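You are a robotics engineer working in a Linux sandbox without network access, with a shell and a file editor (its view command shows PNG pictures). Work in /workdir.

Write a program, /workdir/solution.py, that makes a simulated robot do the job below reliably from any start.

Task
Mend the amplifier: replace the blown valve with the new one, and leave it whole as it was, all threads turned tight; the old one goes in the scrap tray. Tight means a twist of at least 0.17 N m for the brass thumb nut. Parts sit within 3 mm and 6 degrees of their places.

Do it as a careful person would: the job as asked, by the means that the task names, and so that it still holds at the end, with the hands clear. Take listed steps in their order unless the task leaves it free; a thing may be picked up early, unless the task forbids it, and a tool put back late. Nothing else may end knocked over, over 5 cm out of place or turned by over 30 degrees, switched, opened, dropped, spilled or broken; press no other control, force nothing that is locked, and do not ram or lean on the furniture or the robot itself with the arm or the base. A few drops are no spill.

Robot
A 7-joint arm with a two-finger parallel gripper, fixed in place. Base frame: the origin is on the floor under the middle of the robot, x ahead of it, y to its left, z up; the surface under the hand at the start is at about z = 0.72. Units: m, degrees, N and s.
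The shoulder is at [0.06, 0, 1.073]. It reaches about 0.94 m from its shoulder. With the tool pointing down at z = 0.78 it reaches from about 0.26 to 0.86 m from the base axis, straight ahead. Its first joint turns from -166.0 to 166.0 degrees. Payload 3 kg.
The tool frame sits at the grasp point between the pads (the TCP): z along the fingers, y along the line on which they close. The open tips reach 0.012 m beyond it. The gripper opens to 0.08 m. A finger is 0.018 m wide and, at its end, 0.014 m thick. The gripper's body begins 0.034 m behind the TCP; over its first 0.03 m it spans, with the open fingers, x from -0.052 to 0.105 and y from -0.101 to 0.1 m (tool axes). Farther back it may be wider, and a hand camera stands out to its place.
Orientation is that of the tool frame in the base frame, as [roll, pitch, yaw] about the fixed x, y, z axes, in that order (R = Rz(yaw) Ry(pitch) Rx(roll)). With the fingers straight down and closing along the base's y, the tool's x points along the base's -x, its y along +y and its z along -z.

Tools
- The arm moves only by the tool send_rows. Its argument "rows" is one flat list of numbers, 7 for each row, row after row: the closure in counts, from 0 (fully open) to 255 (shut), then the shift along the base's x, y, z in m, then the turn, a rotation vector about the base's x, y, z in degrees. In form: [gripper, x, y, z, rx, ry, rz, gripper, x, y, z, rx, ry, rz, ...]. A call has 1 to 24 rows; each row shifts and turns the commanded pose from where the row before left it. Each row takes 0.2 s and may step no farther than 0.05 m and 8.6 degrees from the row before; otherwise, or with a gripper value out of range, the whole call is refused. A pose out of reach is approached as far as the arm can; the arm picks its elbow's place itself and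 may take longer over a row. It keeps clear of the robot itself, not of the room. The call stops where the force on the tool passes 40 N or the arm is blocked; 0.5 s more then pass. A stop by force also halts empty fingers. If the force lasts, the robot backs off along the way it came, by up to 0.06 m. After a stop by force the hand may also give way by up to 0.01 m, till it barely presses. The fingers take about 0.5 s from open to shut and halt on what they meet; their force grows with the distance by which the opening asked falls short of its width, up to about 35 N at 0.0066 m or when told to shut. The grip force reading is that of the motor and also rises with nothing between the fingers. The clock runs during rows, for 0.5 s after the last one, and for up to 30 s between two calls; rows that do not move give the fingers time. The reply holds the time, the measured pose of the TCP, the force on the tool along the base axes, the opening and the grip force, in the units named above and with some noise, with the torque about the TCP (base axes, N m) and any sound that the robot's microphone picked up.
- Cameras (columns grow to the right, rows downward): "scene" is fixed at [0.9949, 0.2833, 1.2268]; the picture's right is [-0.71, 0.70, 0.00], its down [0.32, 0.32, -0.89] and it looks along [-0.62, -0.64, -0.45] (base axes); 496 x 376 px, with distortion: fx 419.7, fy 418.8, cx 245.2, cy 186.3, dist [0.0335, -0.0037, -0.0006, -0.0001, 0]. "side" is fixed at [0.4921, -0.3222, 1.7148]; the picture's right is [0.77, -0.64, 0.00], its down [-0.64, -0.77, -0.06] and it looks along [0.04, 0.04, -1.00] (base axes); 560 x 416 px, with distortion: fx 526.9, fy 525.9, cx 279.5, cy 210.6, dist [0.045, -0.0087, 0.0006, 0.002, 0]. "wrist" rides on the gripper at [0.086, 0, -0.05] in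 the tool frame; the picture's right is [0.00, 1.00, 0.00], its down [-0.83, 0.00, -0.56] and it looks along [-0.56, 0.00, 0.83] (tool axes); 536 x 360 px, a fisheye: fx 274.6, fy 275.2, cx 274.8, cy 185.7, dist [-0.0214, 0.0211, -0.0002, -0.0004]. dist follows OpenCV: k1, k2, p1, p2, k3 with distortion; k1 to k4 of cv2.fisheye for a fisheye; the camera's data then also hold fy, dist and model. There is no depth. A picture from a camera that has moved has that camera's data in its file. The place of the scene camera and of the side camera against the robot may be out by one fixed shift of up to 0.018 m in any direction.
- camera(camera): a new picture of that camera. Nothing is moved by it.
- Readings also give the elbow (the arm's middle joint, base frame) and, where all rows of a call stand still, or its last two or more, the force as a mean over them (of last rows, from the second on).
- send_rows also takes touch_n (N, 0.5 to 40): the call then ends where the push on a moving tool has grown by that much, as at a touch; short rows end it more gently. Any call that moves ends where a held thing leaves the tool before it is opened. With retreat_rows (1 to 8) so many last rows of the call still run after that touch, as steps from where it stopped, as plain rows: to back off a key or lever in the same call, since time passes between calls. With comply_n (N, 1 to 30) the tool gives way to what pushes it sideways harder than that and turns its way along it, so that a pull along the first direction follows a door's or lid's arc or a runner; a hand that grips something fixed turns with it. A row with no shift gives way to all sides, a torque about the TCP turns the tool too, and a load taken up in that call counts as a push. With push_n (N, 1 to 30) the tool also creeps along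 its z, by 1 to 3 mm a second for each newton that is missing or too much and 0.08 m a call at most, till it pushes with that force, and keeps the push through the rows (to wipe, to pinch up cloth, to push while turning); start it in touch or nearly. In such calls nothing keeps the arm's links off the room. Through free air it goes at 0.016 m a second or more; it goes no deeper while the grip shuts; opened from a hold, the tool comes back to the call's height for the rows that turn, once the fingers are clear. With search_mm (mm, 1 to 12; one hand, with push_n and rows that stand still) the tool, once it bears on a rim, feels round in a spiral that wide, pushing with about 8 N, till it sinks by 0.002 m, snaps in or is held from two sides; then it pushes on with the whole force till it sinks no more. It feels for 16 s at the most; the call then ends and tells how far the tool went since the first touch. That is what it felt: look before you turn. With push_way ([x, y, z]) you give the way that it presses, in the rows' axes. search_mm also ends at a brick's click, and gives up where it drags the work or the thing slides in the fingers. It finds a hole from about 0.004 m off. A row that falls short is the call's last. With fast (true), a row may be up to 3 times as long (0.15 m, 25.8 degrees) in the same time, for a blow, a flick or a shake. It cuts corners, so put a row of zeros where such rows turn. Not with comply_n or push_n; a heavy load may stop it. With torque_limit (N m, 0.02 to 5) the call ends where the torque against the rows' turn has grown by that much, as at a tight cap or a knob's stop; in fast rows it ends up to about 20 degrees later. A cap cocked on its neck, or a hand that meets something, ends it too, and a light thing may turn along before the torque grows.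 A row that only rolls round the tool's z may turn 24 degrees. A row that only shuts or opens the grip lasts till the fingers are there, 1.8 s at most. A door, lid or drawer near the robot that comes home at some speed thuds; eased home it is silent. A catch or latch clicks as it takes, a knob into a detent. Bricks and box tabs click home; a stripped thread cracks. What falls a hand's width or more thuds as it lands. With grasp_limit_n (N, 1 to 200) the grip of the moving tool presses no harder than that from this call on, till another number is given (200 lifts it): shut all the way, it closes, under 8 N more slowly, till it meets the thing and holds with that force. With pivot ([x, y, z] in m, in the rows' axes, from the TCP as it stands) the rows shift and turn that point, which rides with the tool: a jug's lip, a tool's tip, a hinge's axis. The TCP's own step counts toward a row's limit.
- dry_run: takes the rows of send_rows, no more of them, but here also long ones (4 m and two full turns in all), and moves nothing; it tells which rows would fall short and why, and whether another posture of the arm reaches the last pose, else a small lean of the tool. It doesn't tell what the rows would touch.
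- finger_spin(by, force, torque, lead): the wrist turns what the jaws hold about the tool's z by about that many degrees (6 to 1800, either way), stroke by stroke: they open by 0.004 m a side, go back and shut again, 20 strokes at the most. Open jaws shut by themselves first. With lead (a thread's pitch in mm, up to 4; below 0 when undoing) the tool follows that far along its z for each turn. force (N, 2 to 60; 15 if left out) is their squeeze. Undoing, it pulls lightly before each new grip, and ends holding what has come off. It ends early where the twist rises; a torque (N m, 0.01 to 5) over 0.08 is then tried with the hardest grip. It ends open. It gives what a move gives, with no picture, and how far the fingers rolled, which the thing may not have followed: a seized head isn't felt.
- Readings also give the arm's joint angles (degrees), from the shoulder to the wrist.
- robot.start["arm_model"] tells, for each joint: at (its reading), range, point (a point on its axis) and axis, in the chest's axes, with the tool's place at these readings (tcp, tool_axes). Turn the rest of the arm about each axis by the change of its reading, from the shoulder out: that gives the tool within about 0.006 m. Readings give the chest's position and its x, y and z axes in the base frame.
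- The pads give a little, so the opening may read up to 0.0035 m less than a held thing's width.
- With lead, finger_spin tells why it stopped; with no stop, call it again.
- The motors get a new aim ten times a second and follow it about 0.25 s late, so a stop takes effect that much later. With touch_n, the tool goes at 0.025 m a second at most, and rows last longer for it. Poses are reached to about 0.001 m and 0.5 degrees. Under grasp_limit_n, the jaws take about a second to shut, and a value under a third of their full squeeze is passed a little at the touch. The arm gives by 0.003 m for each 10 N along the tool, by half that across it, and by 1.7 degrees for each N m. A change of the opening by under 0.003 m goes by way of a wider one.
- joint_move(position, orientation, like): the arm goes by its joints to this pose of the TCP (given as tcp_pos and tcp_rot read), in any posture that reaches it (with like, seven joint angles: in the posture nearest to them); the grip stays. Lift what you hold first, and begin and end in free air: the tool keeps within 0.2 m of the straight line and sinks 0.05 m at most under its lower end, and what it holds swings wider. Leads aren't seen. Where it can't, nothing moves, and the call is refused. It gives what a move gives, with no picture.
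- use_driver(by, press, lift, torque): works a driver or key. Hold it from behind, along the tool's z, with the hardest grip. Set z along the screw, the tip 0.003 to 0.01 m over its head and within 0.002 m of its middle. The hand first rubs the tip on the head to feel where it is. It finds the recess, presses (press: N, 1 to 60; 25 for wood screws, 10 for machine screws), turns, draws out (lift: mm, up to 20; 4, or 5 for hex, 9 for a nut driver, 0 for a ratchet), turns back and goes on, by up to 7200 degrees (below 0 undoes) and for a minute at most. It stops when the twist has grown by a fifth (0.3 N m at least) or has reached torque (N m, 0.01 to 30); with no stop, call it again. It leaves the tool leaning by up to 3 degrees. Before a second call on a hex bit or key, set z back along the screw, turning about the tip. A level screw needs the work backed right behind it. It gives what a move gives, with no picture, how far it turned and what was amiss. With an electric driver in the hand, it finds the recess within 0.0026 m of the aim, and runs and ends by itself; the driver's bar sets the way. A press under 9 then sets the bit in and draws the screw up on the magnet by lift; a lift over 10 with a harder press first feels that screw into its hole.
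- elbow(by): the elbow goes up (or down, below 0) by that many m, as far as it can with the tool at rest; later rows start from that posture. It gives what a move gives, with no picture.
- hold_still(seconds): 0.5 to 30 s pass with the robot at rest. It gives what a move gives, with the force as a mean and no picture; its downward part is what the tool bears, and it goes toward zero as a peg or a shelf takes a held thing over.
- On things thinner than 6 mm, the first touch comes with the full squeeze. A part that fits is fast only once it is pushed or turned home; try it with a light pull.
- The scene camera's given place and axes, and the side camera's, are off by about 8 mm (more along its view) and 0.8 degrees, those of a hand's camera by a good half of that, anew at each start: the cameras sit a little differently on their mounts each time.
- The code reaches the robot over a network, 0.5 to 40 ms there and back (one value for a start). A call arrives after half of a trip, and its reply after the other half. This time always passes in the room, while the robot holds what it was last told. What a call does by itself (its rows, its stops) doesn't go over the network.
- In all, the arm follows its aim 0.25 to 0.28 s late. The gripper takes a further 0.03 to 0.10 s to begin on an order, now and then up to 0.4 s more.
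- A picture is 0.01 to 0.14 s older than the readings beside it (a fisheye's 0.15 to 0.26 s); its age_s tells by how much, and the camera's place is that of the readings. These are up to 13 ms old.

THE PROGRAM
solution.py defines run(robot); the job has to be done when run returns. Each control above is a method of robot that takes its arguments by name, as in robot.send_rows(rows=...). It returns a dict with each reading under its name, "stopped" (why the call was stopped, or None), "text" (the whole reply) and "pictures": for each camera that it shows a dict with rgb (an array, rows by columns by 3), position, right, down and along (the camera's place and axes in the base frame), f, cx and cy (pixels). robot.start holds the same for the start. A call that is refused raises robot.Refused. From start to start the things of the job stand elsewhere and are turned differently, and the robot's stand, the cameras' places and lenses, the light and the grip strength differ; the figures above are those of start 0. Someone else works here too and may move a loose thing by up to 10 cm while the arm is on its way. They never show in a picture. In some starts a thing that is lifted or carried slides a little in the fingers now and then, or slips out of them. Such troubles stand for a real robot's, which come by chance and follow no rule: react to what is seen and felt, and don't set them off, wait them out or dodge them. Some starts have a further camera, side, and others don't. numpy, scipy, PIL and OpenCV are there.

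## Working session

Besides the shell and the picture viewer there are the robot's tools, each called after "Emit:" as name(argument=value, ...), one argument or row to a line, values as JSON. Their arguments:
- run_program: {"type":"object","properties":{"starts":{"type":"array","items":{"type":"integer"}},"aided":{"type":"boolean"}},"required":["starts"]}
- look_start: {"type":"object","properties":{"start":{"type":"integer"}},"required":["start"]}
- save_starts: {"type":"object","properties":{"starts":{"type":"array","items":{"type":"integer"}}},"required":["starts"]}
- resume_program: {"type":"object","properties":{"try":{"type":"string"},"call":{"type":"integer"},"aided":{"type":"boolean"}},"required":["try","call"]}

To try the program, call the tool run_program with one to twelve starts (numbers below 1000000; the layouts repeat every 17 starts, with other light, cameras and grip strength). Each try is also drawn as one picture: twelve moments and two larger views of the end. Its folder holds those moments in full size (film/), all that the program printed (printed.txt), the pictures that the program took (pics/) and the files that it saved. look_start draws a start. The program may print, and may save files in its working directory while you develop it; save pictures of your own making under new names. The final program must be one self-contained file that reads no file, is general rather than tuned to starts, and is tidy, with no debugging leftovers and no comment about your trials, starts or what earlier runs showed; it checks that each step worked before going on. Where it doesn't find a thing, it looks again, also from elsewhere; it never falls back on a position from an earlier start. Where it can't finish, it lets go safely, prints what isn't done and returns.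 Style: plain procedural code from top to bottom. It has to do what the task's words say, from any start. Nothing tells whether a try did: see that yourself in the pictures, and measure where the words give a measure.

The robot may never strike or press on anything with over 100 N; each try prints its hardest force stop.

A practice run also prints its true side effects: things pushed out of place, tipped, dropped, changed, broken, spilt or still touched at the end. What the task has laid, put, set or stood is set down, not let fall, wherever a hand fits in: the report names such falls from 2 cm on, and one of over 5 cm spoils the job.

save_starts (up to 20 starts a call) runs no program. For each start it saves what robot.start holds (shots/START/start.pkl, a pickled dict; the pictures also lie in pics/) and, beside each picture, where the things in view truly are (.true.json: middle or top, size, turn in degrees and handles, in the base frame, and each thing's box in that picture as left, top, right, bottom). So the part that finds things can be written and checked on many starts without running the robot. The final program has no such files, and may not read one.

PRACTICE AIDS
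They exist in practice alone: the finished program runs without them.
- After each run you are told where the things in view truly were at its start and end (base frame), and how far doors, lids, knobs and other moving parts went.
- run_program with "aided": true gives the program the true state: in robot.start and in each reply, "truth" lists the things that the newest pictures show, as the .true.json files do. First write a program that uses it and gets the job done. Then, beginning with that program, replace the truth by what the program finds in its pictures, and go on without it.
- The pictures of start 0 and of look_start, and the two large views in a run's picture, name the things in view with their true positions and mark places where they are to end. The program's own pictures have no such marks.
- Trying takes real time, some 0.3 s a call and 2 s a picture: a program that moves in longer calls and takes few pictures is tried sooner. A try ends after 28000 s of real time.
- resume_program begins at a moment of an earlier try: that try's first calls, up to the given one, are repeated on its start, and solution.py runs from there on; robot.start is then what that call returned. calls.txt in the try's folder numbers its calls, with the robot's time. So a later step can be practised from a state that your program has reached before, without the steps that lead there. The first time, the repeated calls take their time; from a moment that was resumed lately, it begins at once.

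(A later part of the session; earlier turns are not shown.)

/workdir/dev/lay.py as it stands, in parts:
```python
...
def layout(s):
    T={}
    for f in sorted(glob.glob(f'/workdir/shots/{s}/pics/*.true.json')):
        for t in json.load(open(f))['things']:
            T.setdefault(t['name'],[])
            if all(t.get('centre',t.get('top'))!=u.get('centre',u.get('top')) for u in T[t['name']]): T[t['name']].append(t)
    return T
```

```bash
cd /workdir; ls; ls src dev runs | head -150
```

```text
dev
pics
runs
shots
solution.py
src
start0
tmp
dev:
cam.py
dbg.py
e1.py
e10.py
e11.py
e12.py
e13.py
e14.py
e15.py
e16.py
e17.py
e18.py
e19.py
e2.py
e20.py
e21.py
e22.py
e23.py
e3.py
e4.py
e5.py
e6.py
e7.py
e8.py
e9.py
geo.py
lay.py
lg.sh
lib0.py
mont.py
plan_map.py

runs:
002_start0
003_start0
004_start0
005_start0
006_start0
007_start0
008_start1
008_start13
008_start14
008_start15
008_start5
008_start7
009_start0
009_start1
009_start11
009_start15
010_start0
011_start0
012_start0
013_start0
014_start0
015_start0
016_start0
017_start0
018_start0
019_start0
020_start0
021_start0
022_start0
023_start0
024_start0
025_start0
026_start0
027_start0

src:
a_head.py
b_motion.py
```

```bash
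cd /workdir; cat src/a_head.py src/b_motion.py
```

```text
"""Replace the blown valve of the amplifier and close the amplifier again."""

import cv2
import numpy as np
from scipy import ndimage, optimize
from scipy.spatial.transform import Rotation

SHOULDER = np.array([0.06, 0.0, 1.073])
LENS = np.array([0.086, 0.0, -0.05])
UP = np.array([0.0, 0.0, 1.0])
TABLE = 0.72

# The amplifier's frame lies on the table under the cage: x along the cage, y to the back.
DECK = 0.048
STUDS = {"left nut": -0.106, "right nut": 0.106}
SOCKET = -0.044

# Solids are rounded upright blocks: middle x and y, half sizes x and y, corner radius, bottom, top.
SOLIDS = {
    "amplifier": [(0.0, 0.036, 0.13, 0.074, 0.0, 0.0, DECK),
                  (0.04, -0.045, 0.035, 0.007, 0.0, 0.012, 0.036),
                  (-0.062, 0.078, 0.036, 0.016, 0.0, DECK, 0.11),
                  (-0.062, 0.078, 0.028, 0.028, 0.0, DECK, 0.10),
                  (0.032, 0.078, 0.028, 0.016, 0.0, DECK, 0.098),
                  (0.032, 0.078, 0.02, 0.026, 0.0, DECK, 0.09),
                  (0.1, 0.08, 0.0, 0.0, 0.013, DECK, 0.098),
                  (0.004, 0.0, 0.0, 0.0, 0.011, DECK, 0.122),
                  (0.044, 0.0, 0.0, 0.0, 0.011, DECK, 0.122),
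                  (SOCKET, 0.0, 0.0, 0.0, 0.013, DECK, 0.064),
                  (-0.106, 0.0, 0.0, 0.0, 0.003, DECK, 0.064),
                  (0.106, 0.0, 0.0, 0.0, 0.003, DECK, 0.064)],
    "cage": [(0.0, 0.0, 0.066, 0.026, 0.0, 0.0, 0.088), (0.0, 0.0, 0.12, 0.014, 0.0, 0.0, 0.002)],
    "shield": [(0.0, 0.0, 0.0, 0.0, 0.015, 0.0, 0.062)],
    "valve": [(0.0, 0.0, 0.0, 0.0, 0.011, 0.0, 0.056)],
    "nut": [(0.0, 0.0, 0.0, 0.0, 0.012, 0.0, 0.014)],
    "tray": [(0.0, 0.0, 0.065, 0.05, 0.0, 0.0, 0.004),
             (0.0, 0.048, 0.065, 0.002, 0.0, 0.0, 0.028), (0.0, -0.048, 0.065, 0.002, 0.0, 0.0, 0.028),
             (0.063, 0.0, 0.002, 0.05, 0.0, 0.0, 0.028), (-0.063, 0.0, 0.002, 0.05, 0.0, 0.0, 0.028)],
    "holder": [(0.0, 0.0, 0.04, 0.04, 0.0, 0.0, 0.008), (0.0, 0.0, 0.023, 0.023, 0.0, 0.0, 0.026)],
}

state = {}
world = {}


class Trouble(Exception):
    """A step did not work."""


# ---------------------------------------------------------------- geometry

def wrap(angle, around=0.0):
    return (angle - around + 180.0) % 360.0 - 180.0 + around


def heading(angle):
    return np.array([np.cos(np.radians(angle)), np.sin(np.radians(angle)), 0.0])


def direction(vector):
    return np.degrees(np.arctan2(vector[1], vector[0]))


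def bearing(point):
    return direction(point - SHOULDER)


def at_height(point, z):
    return np.array([point[0], point[1], z])


def apart(one, other):
    return np.hypot(one[0] - other[0], one[1] - other[1])


def attitude(yaw, lean=0.0):
    """Fingers down, camera facing along yaw; the hand leans that way by lean."""
    return Rotation.from_euler("ZY", [yaw, lean + 180.0], degrees=True)


def backward(yaw, lean):
    return np.sin(np.radians(lean)) * heading(yaw) + np.cos(np.radians(lean)) * UP


def kind(name):
    return name.split()[-1]


def thing(at, yaw=0.0, lying=False):
    """A place: the middle of the underside, and the turn (if lying, the way its top points)."""
    return {"at": np.array(at, float), "yaw": float(yaw), "lying": lying}


def local(place, points):
    """Points given in the frame of a place, in the base frame."""
    axes = np.array([heading(place["yaw"]), heading(place["yaw"] + 90.0), UP])
    return place["at"] + np.asarray(points, float) @ axes


def on_amplifier(x, y, z):
    return local(world["amplifier"], (x, y, z))


def solids(name, place):
    if place["lying"]:
        radius, height = SOLIDS[kind(name)][0][4], SOLIDS[kind(name)][0][6]
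        return np.array([(0.0, 0.0, height / 2, radius, 0.0, 0.0, 2 * radius)])
    return np.array(SOLIDS[kind(name)])


def distance_to(name, place, points):
    """How far each point is from a thing; below zero inside it."""
    axes = np.array([heading(place["yaw"]), heading(place["yaw"] + 90.0), UP])
    inner = (np.asarray(points) - place["at"]) @ axes.T
    x, y, z = inner[..., 0:1], inner[..., 1:2], inner[..., 2:3]
    cx, cy, half_x, half_y, radius, bottom, top = solids(name, place).T
    dx, dy = np.abs(x - cx) - half_x, np.abs(y - cy) - half_y
    side = np.hypot(np.maximum(dx, 0), np.maximum(dy, 0)) + np.minimum(np.maximum(dx, dy), 0) - radius
    over = np.maximum(bottom - z, z - top)
    return (np.hypot(np.maximum(side, 0), np.maximum(over, 0)) + np.minimum(np.maximum(side, over), 0)).min(axis=-1)


# ---------------------------------------------------------------- room for the hand and the arm

def loft(sections, step):
    """Points on a body given by sections (distance behind the TCP, x from, x to, y from, y to)."""
    sections = np.array(sections)
    points = []
    for back in np.linspace(sections[0, 0], sections[-1, 0], int(np.ptp(sections[:, 0]) / step) + 2):
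        x0, x1, y0, y1 = (np.interp(back, sections[:, 0], sections[:, i]) for i in range(1, 5))
        xs, ys = np.linspace(x0, x1, int((x1 - x0) / step) + 2), np.linspace(y0, y1, int((y1 - y0) / step) + 2)
        points += [(x, y, -back) for x in xs for y in ys if back == sections[0, 0] or x in (x0, x1) or y in (y0, y1)]
    return np.array(points)


FINGER = loft([(-0.012, -0.009, 0.009, 0.0, 0.014), (0.008, -0.009, 0.009, 0.0, 0.016), (0.037, -0.011, 0.011, 0.0, 0.027)], 0.008)
PALM = np.vstack([loft([(0.037, -0.018, 0.018, -0.101, 0.101), (0.07, -0.026, 0.026, -0.101, 0.101), (0.1, -0.032, 0.032, -0.098, 0.098)], 0.012),
                  loft([(0.045, -0.052, -0.02, -0.022, 0.022), (0.09, -0.052, -0.02, -0.022, 0.022)], 0.012),
                  loft([(0.043, 0.075, 0.097, -0.022, 0.022), (0.055, 0.07, 0.108, -0.022, 0.022), (0.085, 0.03, 0.11, -0.022, 0.022)], 0.012),
                  loft([(0.1, -0.045, 0.045, -0.045, 0.045), (0.2, -0.055, 0.055, -0.055, 0.055)], 0.025)])


def clearance(point, yaw, lean, width, skip=(), load=None):
    """The least gap between the hand, with the points of its load, and the things on the table."""
    finger = FINGER + (0.0, width / 2, 0.0)
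    parts = [PALM, finger, finger * (1.0, -1.0, 1.0)] + ([] if load is None else [load])
    turn = attitude(yaw, lean)
    points = turn.apply(np.vstack(parts)) + point
    gap = (turn.apply(PALM) + point)[:, 2].min() - TABLE
    for name, place in world.items():
        if name not in skip and apart(place["at"], point) < 0.45:
            gap = min(gap, distance_to(name, place, points).min())
    return gap


def wrist_yaw(point, yaw):
    """The same yaw, written so that it lies in the range of the last joint."""
    return wrap(yaw, bearing(point) + 45.0)


def arm_room(point, yaw, lean):
    """About the degrees left to the nearest limit of the arm: its stretch or a wrist joint's stop."""
    back = backward(yaw, lean)
    wrist = point + 0.207 * back - SHOULDER
    along = wrist @ back
    span = np.hypot(along, np.linalg.norm(wrist - along * back) - 0.088)
    tilt = np.arctan2(back @ heading(direction(wrist)), back[2])
    rise = np.arctan2(wrist[2] + 0.088 * np.sin(tilt), np.hypot(*wrist[:2]) - 0.088 * np.cos(tilt))
    forearm = rise - np.arccos(np.clip((0.0476 + span ** 2) / (0.7856 * span), -1.0, 1.0))
    bend = 78.0 + np.degrees(forearm + tilt)
    roll = 164.0 - abs(wrap(yaw - bearing(point) - 45.0))
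    return min(2000.0 * (0.716 - span), bend + 22.0, roll)


def within_reach(point, yaw, lean=0.0):
    """The point, drawn toward the robot as far as the arm needs."""
    point = np.array(point, float)
    while arm_room(point, bearing(point), lean) < 25.0 and apart(point, SHOULDER) > 0.6:
        point -= 0.005 * heading(bearing(point))
    return point


# ---------------------------------------------------------------- moving the arm

def note(reply):
    turn = Rotation.from_euler("xyz", reply["tcp_rot"], degrees=True)
    yaw = direction(turn.apply([0.0, 1.0, 0.0])) - 90.0
    back = turn.apply([0.0, 0.0, -1.0])
    tcp = np.array(reply["tcp_pos"])
    state.update(reply=reply, tcp=tcp, turn=turn, width=reply["gripper_width"], yaw=wrist_yaw(tcp, yaw),
                 lean=np.degrees(np.arctan2(back @ heading(yaw), back[2])))
    return reply


def row(shift=(0.0, 0.0, 0.0), turn=(0.0, 0.0, 0.0), width=None):
    """One row; a width, once given, holds for all later rows."""
    if width is not None:
        state["closure"] = float(np.clip(255.0 * (1.0 - width / 0.08), 0.0, 255.0))
    return [state["closure"], *shift, *turn]


def flat(rows):
    return [float(value) for one in rows for value in one]


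def send(rows, **options):
    """Run the rows; true if they all ran."""
    for first in range(0, len(rows), 24):
        reply = note(state["robot"].send_rows(rows=flat(rows[first:first + 24]), **options))
        if reply["stopped"] or "out of reach" in reply["text"]:
            return False
    return True


def path_rows(poses, step=0.045, swing=8.0):
    """Rows that lead from the present pose through poses given as (point, yaw, lean)."""
    rows = []
    point, yaw, lean, turn = state["tcp"], state["yaw"], state["lean"], state["turn"]
    for goal, goal_yaw, goal_lean in poses:
        goal_yaw = wrist_yaw(goal, goal_yaw)
        count = int(max(1, np.ceil(np.linalg.norm(goal - point) / step),
                        np.ceil(np.hypot(goal_yaw - yaw, goal_lean - lean) / swing)))
        askew = (turn * attitude(yaw, lean).inv()).as_rotvec()
        for part in np.arange(1, count + 1) / count:
            after = Rotation.from_rotvec(askew * (1 - part)) * attitude(yaw + part * (goal_yaw - yaw), lean + part * (goal_lean - lean))
            change = (after * turn.inv()).as_rotvec(degrees=True)
            rows.append(row((goal - point) / count, change * min(1.0, (swing + 0.5) / (np.linalg.norm(change) + 1e-9))))
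            turn = after
        point, yaw, lean = goal, goal_yaw, goal_lean
    return rows


def shift_rows(by, turn=(0.0, 0.0, 0.0), step=0.045, swing=8.0):
    count = int(max(1, np.ceil(np.linalg.norm(by) / step), np.ceil(np.linalg.norm(turn) / swing)))
    return [row(np.asarray(by) / count, np.asarray(turn) / count)] * count


def shift(by, turn=(0.0, 0.0, 0.0), step=0.045, swing=8.0, **options):
    return send(shift_rows(by, turn, step, swing), **options)


def move(point, yaw, lean, step=0.045, **options):
    return send(path_rows([(point, yaw, lean)], step) + [row()], **options)


def settle(point, yaw, lean, within=0.0005):
    """Take out what the last move left of its error."""
    for _ in range(4):
        miss = point - state["tcp"]
        angle = (attitude(yaw, lean) * state["turn"].inv()).as_rotvec(degrees=True)
        if np.linalg.norm(miss) < within and np.linalg.norm(angle) < 0.4:
            return
        gain = 1.0 if np.linalg.norm(miss) > 0.0015 else 0.7
        if not send(shift_rows(gain * miss, gain * angle) + [row()]):
            raise Trouble("the hand is held up")


def jaws(width, force=200.0):
    send([row(width=width)], grasp_limit_n=force)


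def force_now():
    """The mean force on the tool at rest."""
    send([row()] * 3)
    return np.array(state["reply"].get("mean force", state["reply"]["contact_force"]))


def touch_down(depth, force=2.5):
    """Sink slowly; true if something was met."""
    return not shift((0.0, 0.0, -depth), step=0.0012, touch_n=force)


def path_gap(poses, width, skip, load):
    """The least clearance along the legs between the poses, and whether the arm can follow them."""
    gaps = []
    for (point, yaw, lean), (goal, goal_yaw, goal_lean) in zip(poses, poses[1:]):
        yaw, goal_yaw = wrist_yaw(point, yaw), wrist_yaw(goal, goal_yaw)
        count = int(max(np.linalg.norm(goal - point) / 0.02, abs(goal_yaw - yaw) / 10.0, abs(goal_lean - lean) / 8.0)) + 1
        for part in np.arange(1, count + 1) / count:
            pose = (point + part * (goal - point), yaw + part * (goal_yaw - yaw), lean + part * (goal_lean - lean))
            gaps.append(clearance(*pose, width, skip, load) if arm_room(*pose) > 0.0 else -1.0)
    return min(gaps)


def travel(point, yaw, lean=0.0):
    """Go to a pose by the lowest way that is clear."""
    width, load = max(state["width"], 0.08 * (1.0 - state["closure"] / 255.0)), state.get("load")
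    start, goal = (state["tcp"], state["yaw"], state["lean"]), (point, yaw, lean)
    need = min(0.02, clearance(*start, width, (), load) - 0.002, clearance(*goal, width, (), load) - 0.002)
    ways = [[goal]]
    lowest = min(start[0][2], point[2])
    for height in lowest + np.arange(0.0, 0.25, 0.02):
        over_start, over_goal = (at_height(p, max(p[2], height)) for p in (start[0], point))
        ways.append([(over_start, *start[1:]), (over_goal, yaw, lean), goal])
        inner_start, inner_goal = (p - max(0.0, apart(p, SHOULDER) - 0.62) * heading(bearing(p)) for p in (over_start, over_goal))
        ways.append([(over_start, *start[1:]), (inner_start, start[1], 0.0), (inner_goal, yaw, 0.0), (over_goal, yaw, lean), goal])
    for way in ways:
        if path_gap([start] + way, width, (), load) < need:
            continue
        if "would fall short" in state["robot"].dry_run(rows=flat(path_rows(way, 0.3, 40.0))):
            continue
        if not send(path_rows(way, 0.045 if load is None else 0.03) + [row()]):
            raise Trouble("the hand met something on its way")
        return
    raise Trouble("there is no clear way for the hand")
```

```bash
cd /workdir; cat dev/dbg.py dev/cam.py dev/lay.py dev/mont.py dev/lg.sh; cat dev/e18.py dev/e10.py
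```

```text
# ---------------------------------------------------------------- dev only
import pickle, time
def log(*a):
    with open('log.txt','a') as f: print(*a,file=f)
def brief(tag,ref=None):
    r=state['reply']; ex=[l for l in r['text'].split('\n') if not l.startswith(('t:','tcp','contact_f','torque','gripper_w','finger_f','joint','elbow','chest','mean f'))]
    p=np.round((state['tcp']-ref)*1000,1) if ref is not None else state['tcp']
    log(tag,'t',r['t'],'p',p,'y %.1f l %.1f'%(state['yaw'],state['lean']),'F',r.get('mean force',r['contact_force']),'T',r['torque'],'w',r['gripper_width'],r['finger_force'],'q',np.round(r['joint angles']).astype(int),[e[:90] for e in ex] or '')
def snap(name,cam='wrist'):
    r=state['robot'].camera(camera=cam)
    if 'truth' in r: state['truth']=r['truth']
    pic=r['pictures'][cam]
    pickle.dump(dict(pic=pic,p=state['tcp'],R=state['turn'].as_matrix(),width=state['width'],truth=r.get('truth')),open(name+'.pkl','wb'))
    cv2.imwrite(name+'.png',pic['rgb'][:,:,::-1])
    return pic
def things(name,truth=None):
    return [x for x in (truth or state['truth']) if x['name']==name]
def tr(name,tag,cam='wrist'):
    snap(tag,cam); log('    truth',name,[(t['centre'],t['yaw'],t['tilt']) for t in things(name)])
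def init(robot,width=0.08):
    state.clear(); state.update(robot=robot,closure=closure(width)); note(robot.start); state['truth']=robot.start.get('truth')
import numpy as np, cv2, pickle, json
from scipy.spatial.transform import Rotation as Rot
from scipy.optimize import least_squares
def axes(pic):
    M=np.array([pic['right'],pic['down'],pic['along']],float).T
    u,_,vt=np.linalg.svd(M); return u@vt
def corrected(pic,e=None):
    C=np.array(pic['position'],float); M=axes(pic)
    if e is not None:
        C=C+M@e[:3]; M=M@Rot.from_rotvec(e[3:6]).as_matrix()
    return C,M
def project(pic,P,e=None):
    C,M=corrected(pic,e); q=(np.asarray(P,float)-C)@M; k=pic['dist']
    if pic['model']=='fisheye':
        r=np.hypot(q[...,0],q[...,1])+1e-12; t=np.arctan2(r,q[...,2]); t2=t*t
        s=t*(1+t2*(k[0]+t2*(k[1]+t2*(k[2]+t2*k[3]))))/r
        x,y=q[...,0]*s,q[...,1]*s
    else:
        a,b=q[...,0]/q[...,2],q[...,1]/q[...,2]; r2=a*a+b*b; s=1+k[0]*r2+k[1]*r2*r2+k[4]*r2**3
        x=a*s+2*k[2]*a*b+k[3]*(r2+2*a*a); y=b*s+k[2]*(r2+2*b*b)+2*k[3]*a*b
    return np.stack([pic['f']*x+pic['cx'],pic['fy']*y+pic['cy']],-1)
def rays(pic,uv,e=None):
    C,M=corrected(pic,e); uv=np.asarray(uv,float); k=pic['dist']
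    x=(uv[...,0]-pic['cx'])/pic['f']; y=(uv[...,1]-pic['cy'])/pic['fy']; r=np.hypot(x,y)+1e-12
    if pic['model']=='fisheye':
        t=r.copy()
        for _ in range(8):
            t2=t*t; t=r/(1+t2*(k[0]+t2*(k[1]+t2*(k[2]+t2*k[3]))))
        d=np.stack([x/r*np.sin(t),y/r*np.sin(t),np.cos(t)],-1)
    else:
        a,b=x.copy(),y.copy()
        for _ in range(8):
            r2=a*a+b*b; s=1+k[0]*r2+k[1]*r2*r2
            a,b=(x-2*k[2]*a*b-k[3]*(r2+2*a*a))/s,(y-k[2]*(r2+2*b*b)-2*k[3]*a*b)/s
        d=np.stack([a,b,np.ones_like(a)],-1); d/=np.linalg.norm(d,axis=-1,keepdims=True)
    return C,d@M.T
def onplane(pic,uv,z,e=None):
    C,d=rays(pic,uv,e); return C+d*((z-C[2])/d[...,2:3])
def ortho(pic,c,yaw,z,x0,x1,y0,y1,res,e=None):
    xs=np.arange(x0,x1,res); ys=np.arange(y1,y0,-res); X,Y=np.meshgrid(xs,ys)
    a=np.radians(yaw); P=np.stack([c[0]+X*np.cos(a)-Y*np.sin(a),c[1]+X*np.sin(a)+Y*np.cos(a),np.full_like(X,z)],-1)
    uv=project(pic,P,e).astype(np.float32)
    return cv2.remap(pic['rgb'],uv[...,0],uv[...,1],cv2.INTER_CUBIC)
def load(f): return pickle.load(open(f,'rb'))
def gam(im,g=0.55): return (255*(im/255.)**g).astype(np.uint8)
import json,glob,numpy as np,pickle
def layout(s):
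    T={}
    for f in sorted(glob.glob(f'/workdir/shots/{s}/pics/*.true.json')):
        for t in json.load(open(f))['things']:
            T.setdefault(t['name'],[])
            if all(t.get('centre',t.get('top'))!=u.get('centre',u.get('top')) for u in T[t['name']]): T[t['name']].append(t)
    return T
import sys,cv2,numpy as np
# usage: mont.py out cols scale files...   (file may end with :x0,y0,x1,y1)
out=sys.argv[1]; cols=int(sys.argv[2]); sc=float(sys.argv[3]); ims=[]
for f in sys.argv[4:]:
    crop=None
    if ':' in f: f,c=f.split(':'); crop=[int(v) for v in c.split(',')]
    im=cv2.imread(f)
    if crop: im=im[crop[1]:crop[3],crop[0]:crop[2]]
    im=cv2.resize(im,None,fx=sc,fy=sc,interpolation=cv2.INTER_CUBIC if sc>1 else cv2.INTER_AREA)
    cv2.putText(im,f.split('/')[-1][:-4],(3,14),0,0.5,(0,255,255),1)
    ims.append(im)
H=max(i.shape[0] for i in ims); W=max(i.shape[1] for i in ims)
ims=[cv2.copyMakeBorder(i,0,H-i.shape[0],0,W-i.shape[1],0) for i in ims]
while len(ims)%cols: ims.append(np.zeros_like(ims[0]))
cv2.imwrite(out,np.vstack([np.hstack(ims[i:i+cols]) for i in range(0,len(ims),cols)]))
#!/bin/bash
# compact log view
sed -E 's/ q \[[^]]*\]//; s/stopped in row ([0-9]+): the force on the tool change.*/STOP\1/' "$@" | cut -c1-170
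def touch_down(depth,force=2.0,step=0.0012):
    return not shift((0,0,-depth),step=step,touch_n=force)
def rack(yaw,cycles,sense,a=0.009,b=0.0036):
    X=heading(yaw)*sense*a; Y=heading(yaw+90)*b
    rows=[row(width=0.027),row(X-Y)]+[row(-2*X),row(2*Y),row(2*X),row(-2*Y)]*cycles+[row(Y-X)]
    return send(rows)
def run(robot):
    init(robot,0.0); t0=time.time()
    c=np.array([0.591,-0.2385,0]); ayaw=-76
    A=lambda x,y,z: c+x*heading(ayaw)+y*heading(ayaw+90)+z*UP
    jaws(0.08); shift((0,0,0.09)); lean=-22
    for side,spot in ((-1,(0.470,-0.016)),(1,(0.471,0.055))):
        P=at_height(spot,0.737); yw=100; row(width=0.045)
        move(at_height(P,0.92),yw,0); move(P+0.03*UP,yw,lean); settle(P+0.03*UP,yw,lean); snap('p%d'%side); assert move(P,touch_n=3); settle(P,yw,lean); jaws(0); brief('grip',P)
        shift((0,0,0.18)); tr('brass thumb nut','h%d'%side)
        N=A(side*.106,0,.7865); ym=ayaw+(25 if side<0 else 155); back=attitude(ym,lean).apply([0,0,-1])
        move(at_height(N+0.13*back,0.92),ym,lean); move(N+0.02*UP+0.02*back); settle(N+0.02*UP,ym,lean); snap('over%d'%side)
        if side<0:
          for ax in (0,90):
            for o in (2.4,1.8,1.2,0.6,-0.6,-1.2,-1.8,-2.4):
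                shift((0,0,0.805-state['tcp'][2]))
                settle(N+0.0185*UP+o*0.001*heading(ayaw+ax),ym,lean,0.0003)
                hit=touch_down(0.009,2.5); d=(state['tcp']-N)*1000
                log(ax,o,'hit',hit,'x %.1f y %.1f z %.1f'%(d@heading(ayaw),d@heading(ayaw+90),d[2]),state['reply']['contact_force'],'heard' in state['reply']['text'])
          shift((0,0,0.805-state['tcp'][2]))
          settle(N+0.0185*UP,ym,lean,0.0003)
        else:
          settle(N+0.0185*UP+0.003*heading(20),ym,lean,0.0003)
        touch_down(0.02,3); brief('down',N)
        if state['tcp'][2]-N[2]>0.011:
            send([row()]*3,push_n=5,search_mm=5,push_way=[0,0,-1]); brief('search',N)
        tr('brass thumb nut','on%d'%side)
        jaws(0.034); tr('brass thumb nut','free%d'%side)
        for k in range(5):
            settle(N+0.001*max(6-1.5*k,0)*UP,ym,lean,0.0008)
            rack(ym,5,-1) ; rack(ym,2,-1); brief('rack',N); tr('brass thumb nut','r%d_%d'%(side,k))
        jaws(0.034); settle(N,ym+10,lean); jaws(0); force_now(); brief('grip',N)
        for i in range(16):
            shift((0,0,0),(0,0,-1.5)); brief('tighten',N)
            if state['reply']['torque'][2]>0.36: break
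        tr('brass thumb nut','t%d'%side)
        jaws(0.034); move(state['tcp']+0.1*back+0.03*UP)
def touch_down(depth,force=2.0,step=0.0012):
    return not shift((0,0,-depth),step=step,touch_n=force)
def rack(yaw,cycles,sense,a=0.009,b=0.0036):
    X=heading(yaw)*sense*a; Y=heading(yaw+90)*b; U=UP*sense*0.00008
    rows=[row(width=0.027),row(X-Y)]+[row(-2*X+U),row(2*Y),row(2*X+U),row(-2*Y)]*cycles+[row(Y-X)]
    return send(rows)
def run(robot):
    init(robot); t0=time.time()
    c=np.array([0.5915,-0.238,0]); ayaw=-76
    A=lambda x,y,z: c+x*heading(ayaw)+y*heading(ayaw+90)+z*UP
    for side in (-1,1):
        N=A(side*.106,0,.7865); lean=-22; ym=ayaw+(25 if side<0 else 155)
        back=attitude(ym,lean).apply([0,0,-1])
        row(width=0.036)
        move(at_height(N+0.13*back,0.92),ym,lean)
        move(N+0.025*back,ym,lean); settle(N+0.025*back,ym,lean)
        move(N,ym-5,lean,touch_n=4); settle(N,ym-5,lean); brief('at',N)
        jaws(0); shift((0,0,0),(0,0,10)); jaws(0.032); 
        for k in range(7):
            settle(N+0.001*min(k,6)*UP,ym,lean,0.0008)
            rack(ym,5,1) ; rack(ym,2,1); brief('rack',N); tr('brass thumb nut','r%d_%d'%(side,k))
        jaws(0.034); settle(N+0.0065*UP,ym,lean)
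        jaws(0); shift((0,0,0.003)); force_now(); brief('pull',N)
        shift((0,0,0.010),step=0.003); brief('lifted',N); tr('brass thumb nut','lift%d'%side)
        move(state['tcp']+0.1*back+0.03*UP)
        spot=np.array([0.47,0.02+0.035*side,0]); yw=100
        move(at_height(spot,0.90),yw,lean); move(at_height(spot,0.745),yw,lean); tr('brass thumb nut','carry%d'%side)
        touch_down(0.015); brief('down'); jaws(0.04); shift((0,0,0.05)); tr('brass thumb nut','set%d'%side)
        move(at_height(spot,0.92),0,0)
    log('real',time.time()-t0)
    row(width=0.08)
    move(A(0,0,0.92),ayaw,0); snap('cage0'); move(A(0,0,0.875)); settle(A(0,0,0.875),ayaw,0); snap('cage1'); move(A(0,0,0.84),touch_n=4); settle(A(0,0,0.84),ayaw,0); brief('cage')
    jaws(0); force_now(); brief('gripped'); snap('cage2')
    shift((0,0,0.02),step=0.004); force_now(); brief('up'); shift((0,0,0.08),step=0.015); force_now(); brief('up'); tr('valve cage','cage3'); snap('cage3s','scene')
    move(A(0,-0.17,0.94)); move(A(0,-0.17,0.80)); touch_down(0.02); brief('down'); jaws(0.08); shift((0,0,0.12)); tr('valve cage','cage4')
    move(A(0,0.02,0.92),ayaw+90,0); snap('open0'); snap('open0s','scene')
    move(A(-0.044,0,0.87),ayaw,0); snap('sh0')
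    move(A(-0.044,0,0.87),ayaw+90,0); snap('sh1')
    move(A(-0.044,-0.03,0.85),ayaw+90,-25); snap('sh2')
    move(A(-0.044,0,0.90),ayaw,0)
```

```bash
cd /workdir; python dev/mont.py tmp/m.png 3 1 runs/008_start1/v{0,1,2,3,4,5}.png runs/008_start13/v{0,1,2}.png; python - <<'E'
import sys; sys.path.insert(0,'dev')
from lay import layout
for s in range(17):
    T=layout(s)
    print(s, {k:[(np_:=[round(x,3) for x in t.get('centre',t.get('top'))],t.get('yaw')) for t in v] for k,v in T.items() if k in ('amplifier','new valve','scrap tray','valve holder') or 'tray' in k or 'hold' in k or 'new' in k})
print(layout(0).keys()); print(layout(4))
E
```

```text
0 {'new valve': [([0.684, -0.026, 0.748], -18.0)], 'scrap tray': [([0.587, -0.484, 0.724], 3.0)]}
1 {'new valve': [([0.721, 0.44, 0.748], 66.0)], 'scrap tray': [([0.766, 0.297, 0.724], -30.0)]}
2 {'new valve': [([0.512, 0.535, 0.748], -131.0)], 'scrap tray': [([0.856, 0.124, 0.724], -31.0)], 'spare valve holder': [([0.426, 0.438, 0.733], -16.0)]}
3 {'new valve': [([0.381, 0.616, 0.748], 160.0)], 'scrap tray': [([0.706, 0.271, 0.724], -51.0)]}
4 {'new valve': [([0.486, 0.496, 0.756], -24.0)], 'scrap tray': [([0.851, 0.13, 0.724], -67.0)]}
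5 {'new valve': [([0.339, -0.613, 0.748], -21.0)], 'scrap tray': [([0.293, -0.715, 0.724], -59.0)], 'spare valve holder': [([0.424, -0.342, 0.733], -128.0)]}
6 {'new valve': [([0.535, 0.415, 0.748], 79.0)], 'scrap tray': [([0.871, 0.094, 0.724], -43.0)]}
7 {'new valve': [([0.581, 0.189, 0.731], -176.0)], 'scrap tray': [([0.664, -0.347, 0.724], -84.0)]}
8 {'new valve': [([0.677, 0.071, 0.748], -116.0)], 'scrap tray': [([0.672, -0.457, 0.724], 57.0)], 'spare valve holder': [([0.6, 0.053, 0.733], -95.0)]}
9 {'new valve': [([0.423, -0.04, 0.748], -165.0)], 'scrap tray': [([0.574, -0.462, 0.724], -107.0)]}
10 {'new valve': [([0.413, 0.668, 0.748], 167.0)], 'scrap tray': [([0.73, 0.215, 0.724], -34.0)], 'spare valve holder': [([0.371, 0.53, 0.733], -51.0)]}
11 {'new valve': [([0.375, 0.462, 0.748], -67.0)], 'scrap tray': [([0.823, 0.276, 0.724], -104.0)]}
12 {'new valve': [([0.279, 0.6, 0.748], 119.0)], 'scrap tray': [([0.75, 0.22, 0.724], -71.0)]}
13 {'new valve': [([0.509, 0.607, 0.756], -16.0)], 'scrap tray': [([0.812, 0.237, 0.724], -40.0)]}
14 {'new valve': [([0.055, 0.732, 0.748], -70.0)], 'scrap tray': [([0.534, 0.616, 0.724], 7.0)], 'spare valve holder': [([0.101, 0.598, 0.733], -2.0)]}
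15 {'new valve': [([0.585, 0.434, 0.731], -136.0)], 'scrap tray': [([0.89, 0.138, 0.724], -43.0)]}
16 {'new valve': [([0.676, 0.485, 0.748], -35.0)], 'scrap tray': [([0.861, 0.194, 0.724], -47.0)]}
dict_keys(['practice amplifier', 'valve cage', 'tall output valve', 'new valve', 'valve shield', 'brass thumb nut', 'blown valve', 'scrap tray'])
{'practice amplifier': [{'name': 'practice amplifier', 'centre': [0.684, 0.334, 0.775], 'size': [0.26, 0.162, 0.11], 'yaw': -86.0, 'tilt': 0, 'foot_top_z': [0.72, 0.83], 'box': [108, 188, 255, 285]}], 'valve cage': [{'name': 'valve cage', 'centre': [0.654, 0.332, 0.812], 'size': [0.24, 0.052, 0.088], 'yaw': -86.0, 'tilt': 0, 'foot_top_z': [0.768, 0.856], 'box': [124, 187, 245, 259]}], 'tall output valve': [{'name': 'tall output valve', 'centre': [0.654, 0.328, 0.807], 'size': [0.022, 0.022, 0.076], 'yaw': -86.0, 'tilt': 0, 'foot_top_z': [0.769, 0.845], 'box': [185, 205, 195, 234]}, {'name': 'tall output valve', 'centre': [0.657, 0.288, 0.807], 'size': [0.022, 0.022, 0.076], 'yaw': -86.0, 'tilt': 0, 'foot_top_z': [0.769, 0.845], 'box': [202, 199, 214, 230]}], 'new valve': [{'name': 'new valve', 'centre': [0.486, 0.496, 0.756], 'size': [0.022, 0.022, 0.056], 'yaw': -24.0, 'tilt': 0, 'foot_top_z': [0.728, 0.784], 'box': [108, 307, 126, 339]}], 'valve shield': [{'name': 'valve shield', 'centre': [0.651, 0.376, 0.799], 'size': [0.031, 0.03, 0.062], 'yaw': -86.0, 'tilt': 0, 'foot_top_z': [0.768, 0.83], 'box': [157, 217, 174, 248]}], 'brass thumb nut': [{'name': 'brass thumb nut', 'centre': [0.647, 0.438, 0.777], 'size': [0.025, 0.024, 0.014], 'yaw': -86.0, 'tilt': 0, 'foot_top_z': [0.77, 0.784], 'box': [126, 242, 140, 254]}, {'name': 'brass thumb nut', 'centre': [0.661, 0.227, 0.777], 'size': [0.025, 0.024, 0.014], 'yaw': -86.0, 'tilt': 0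, 'foot_top_z': [0.77, 0.784], 'box': [230, 217, 242, 227]}], 'blown valve': [{'name': 'blown valve', 'centre': [0.651, 0.376, 0.797], 'size': [0.022, 0.022, 0.056], 'yaw': -86.0, 'tilt': 0, 'foot_top_z': [0.769, 0.825]}], 'scrap tray': [{'name': 'scrap tray', 'top': [0.851, 0.13, 0.724], 'size': [0.122, 0.092], 'yaw': -67.0}]}
```

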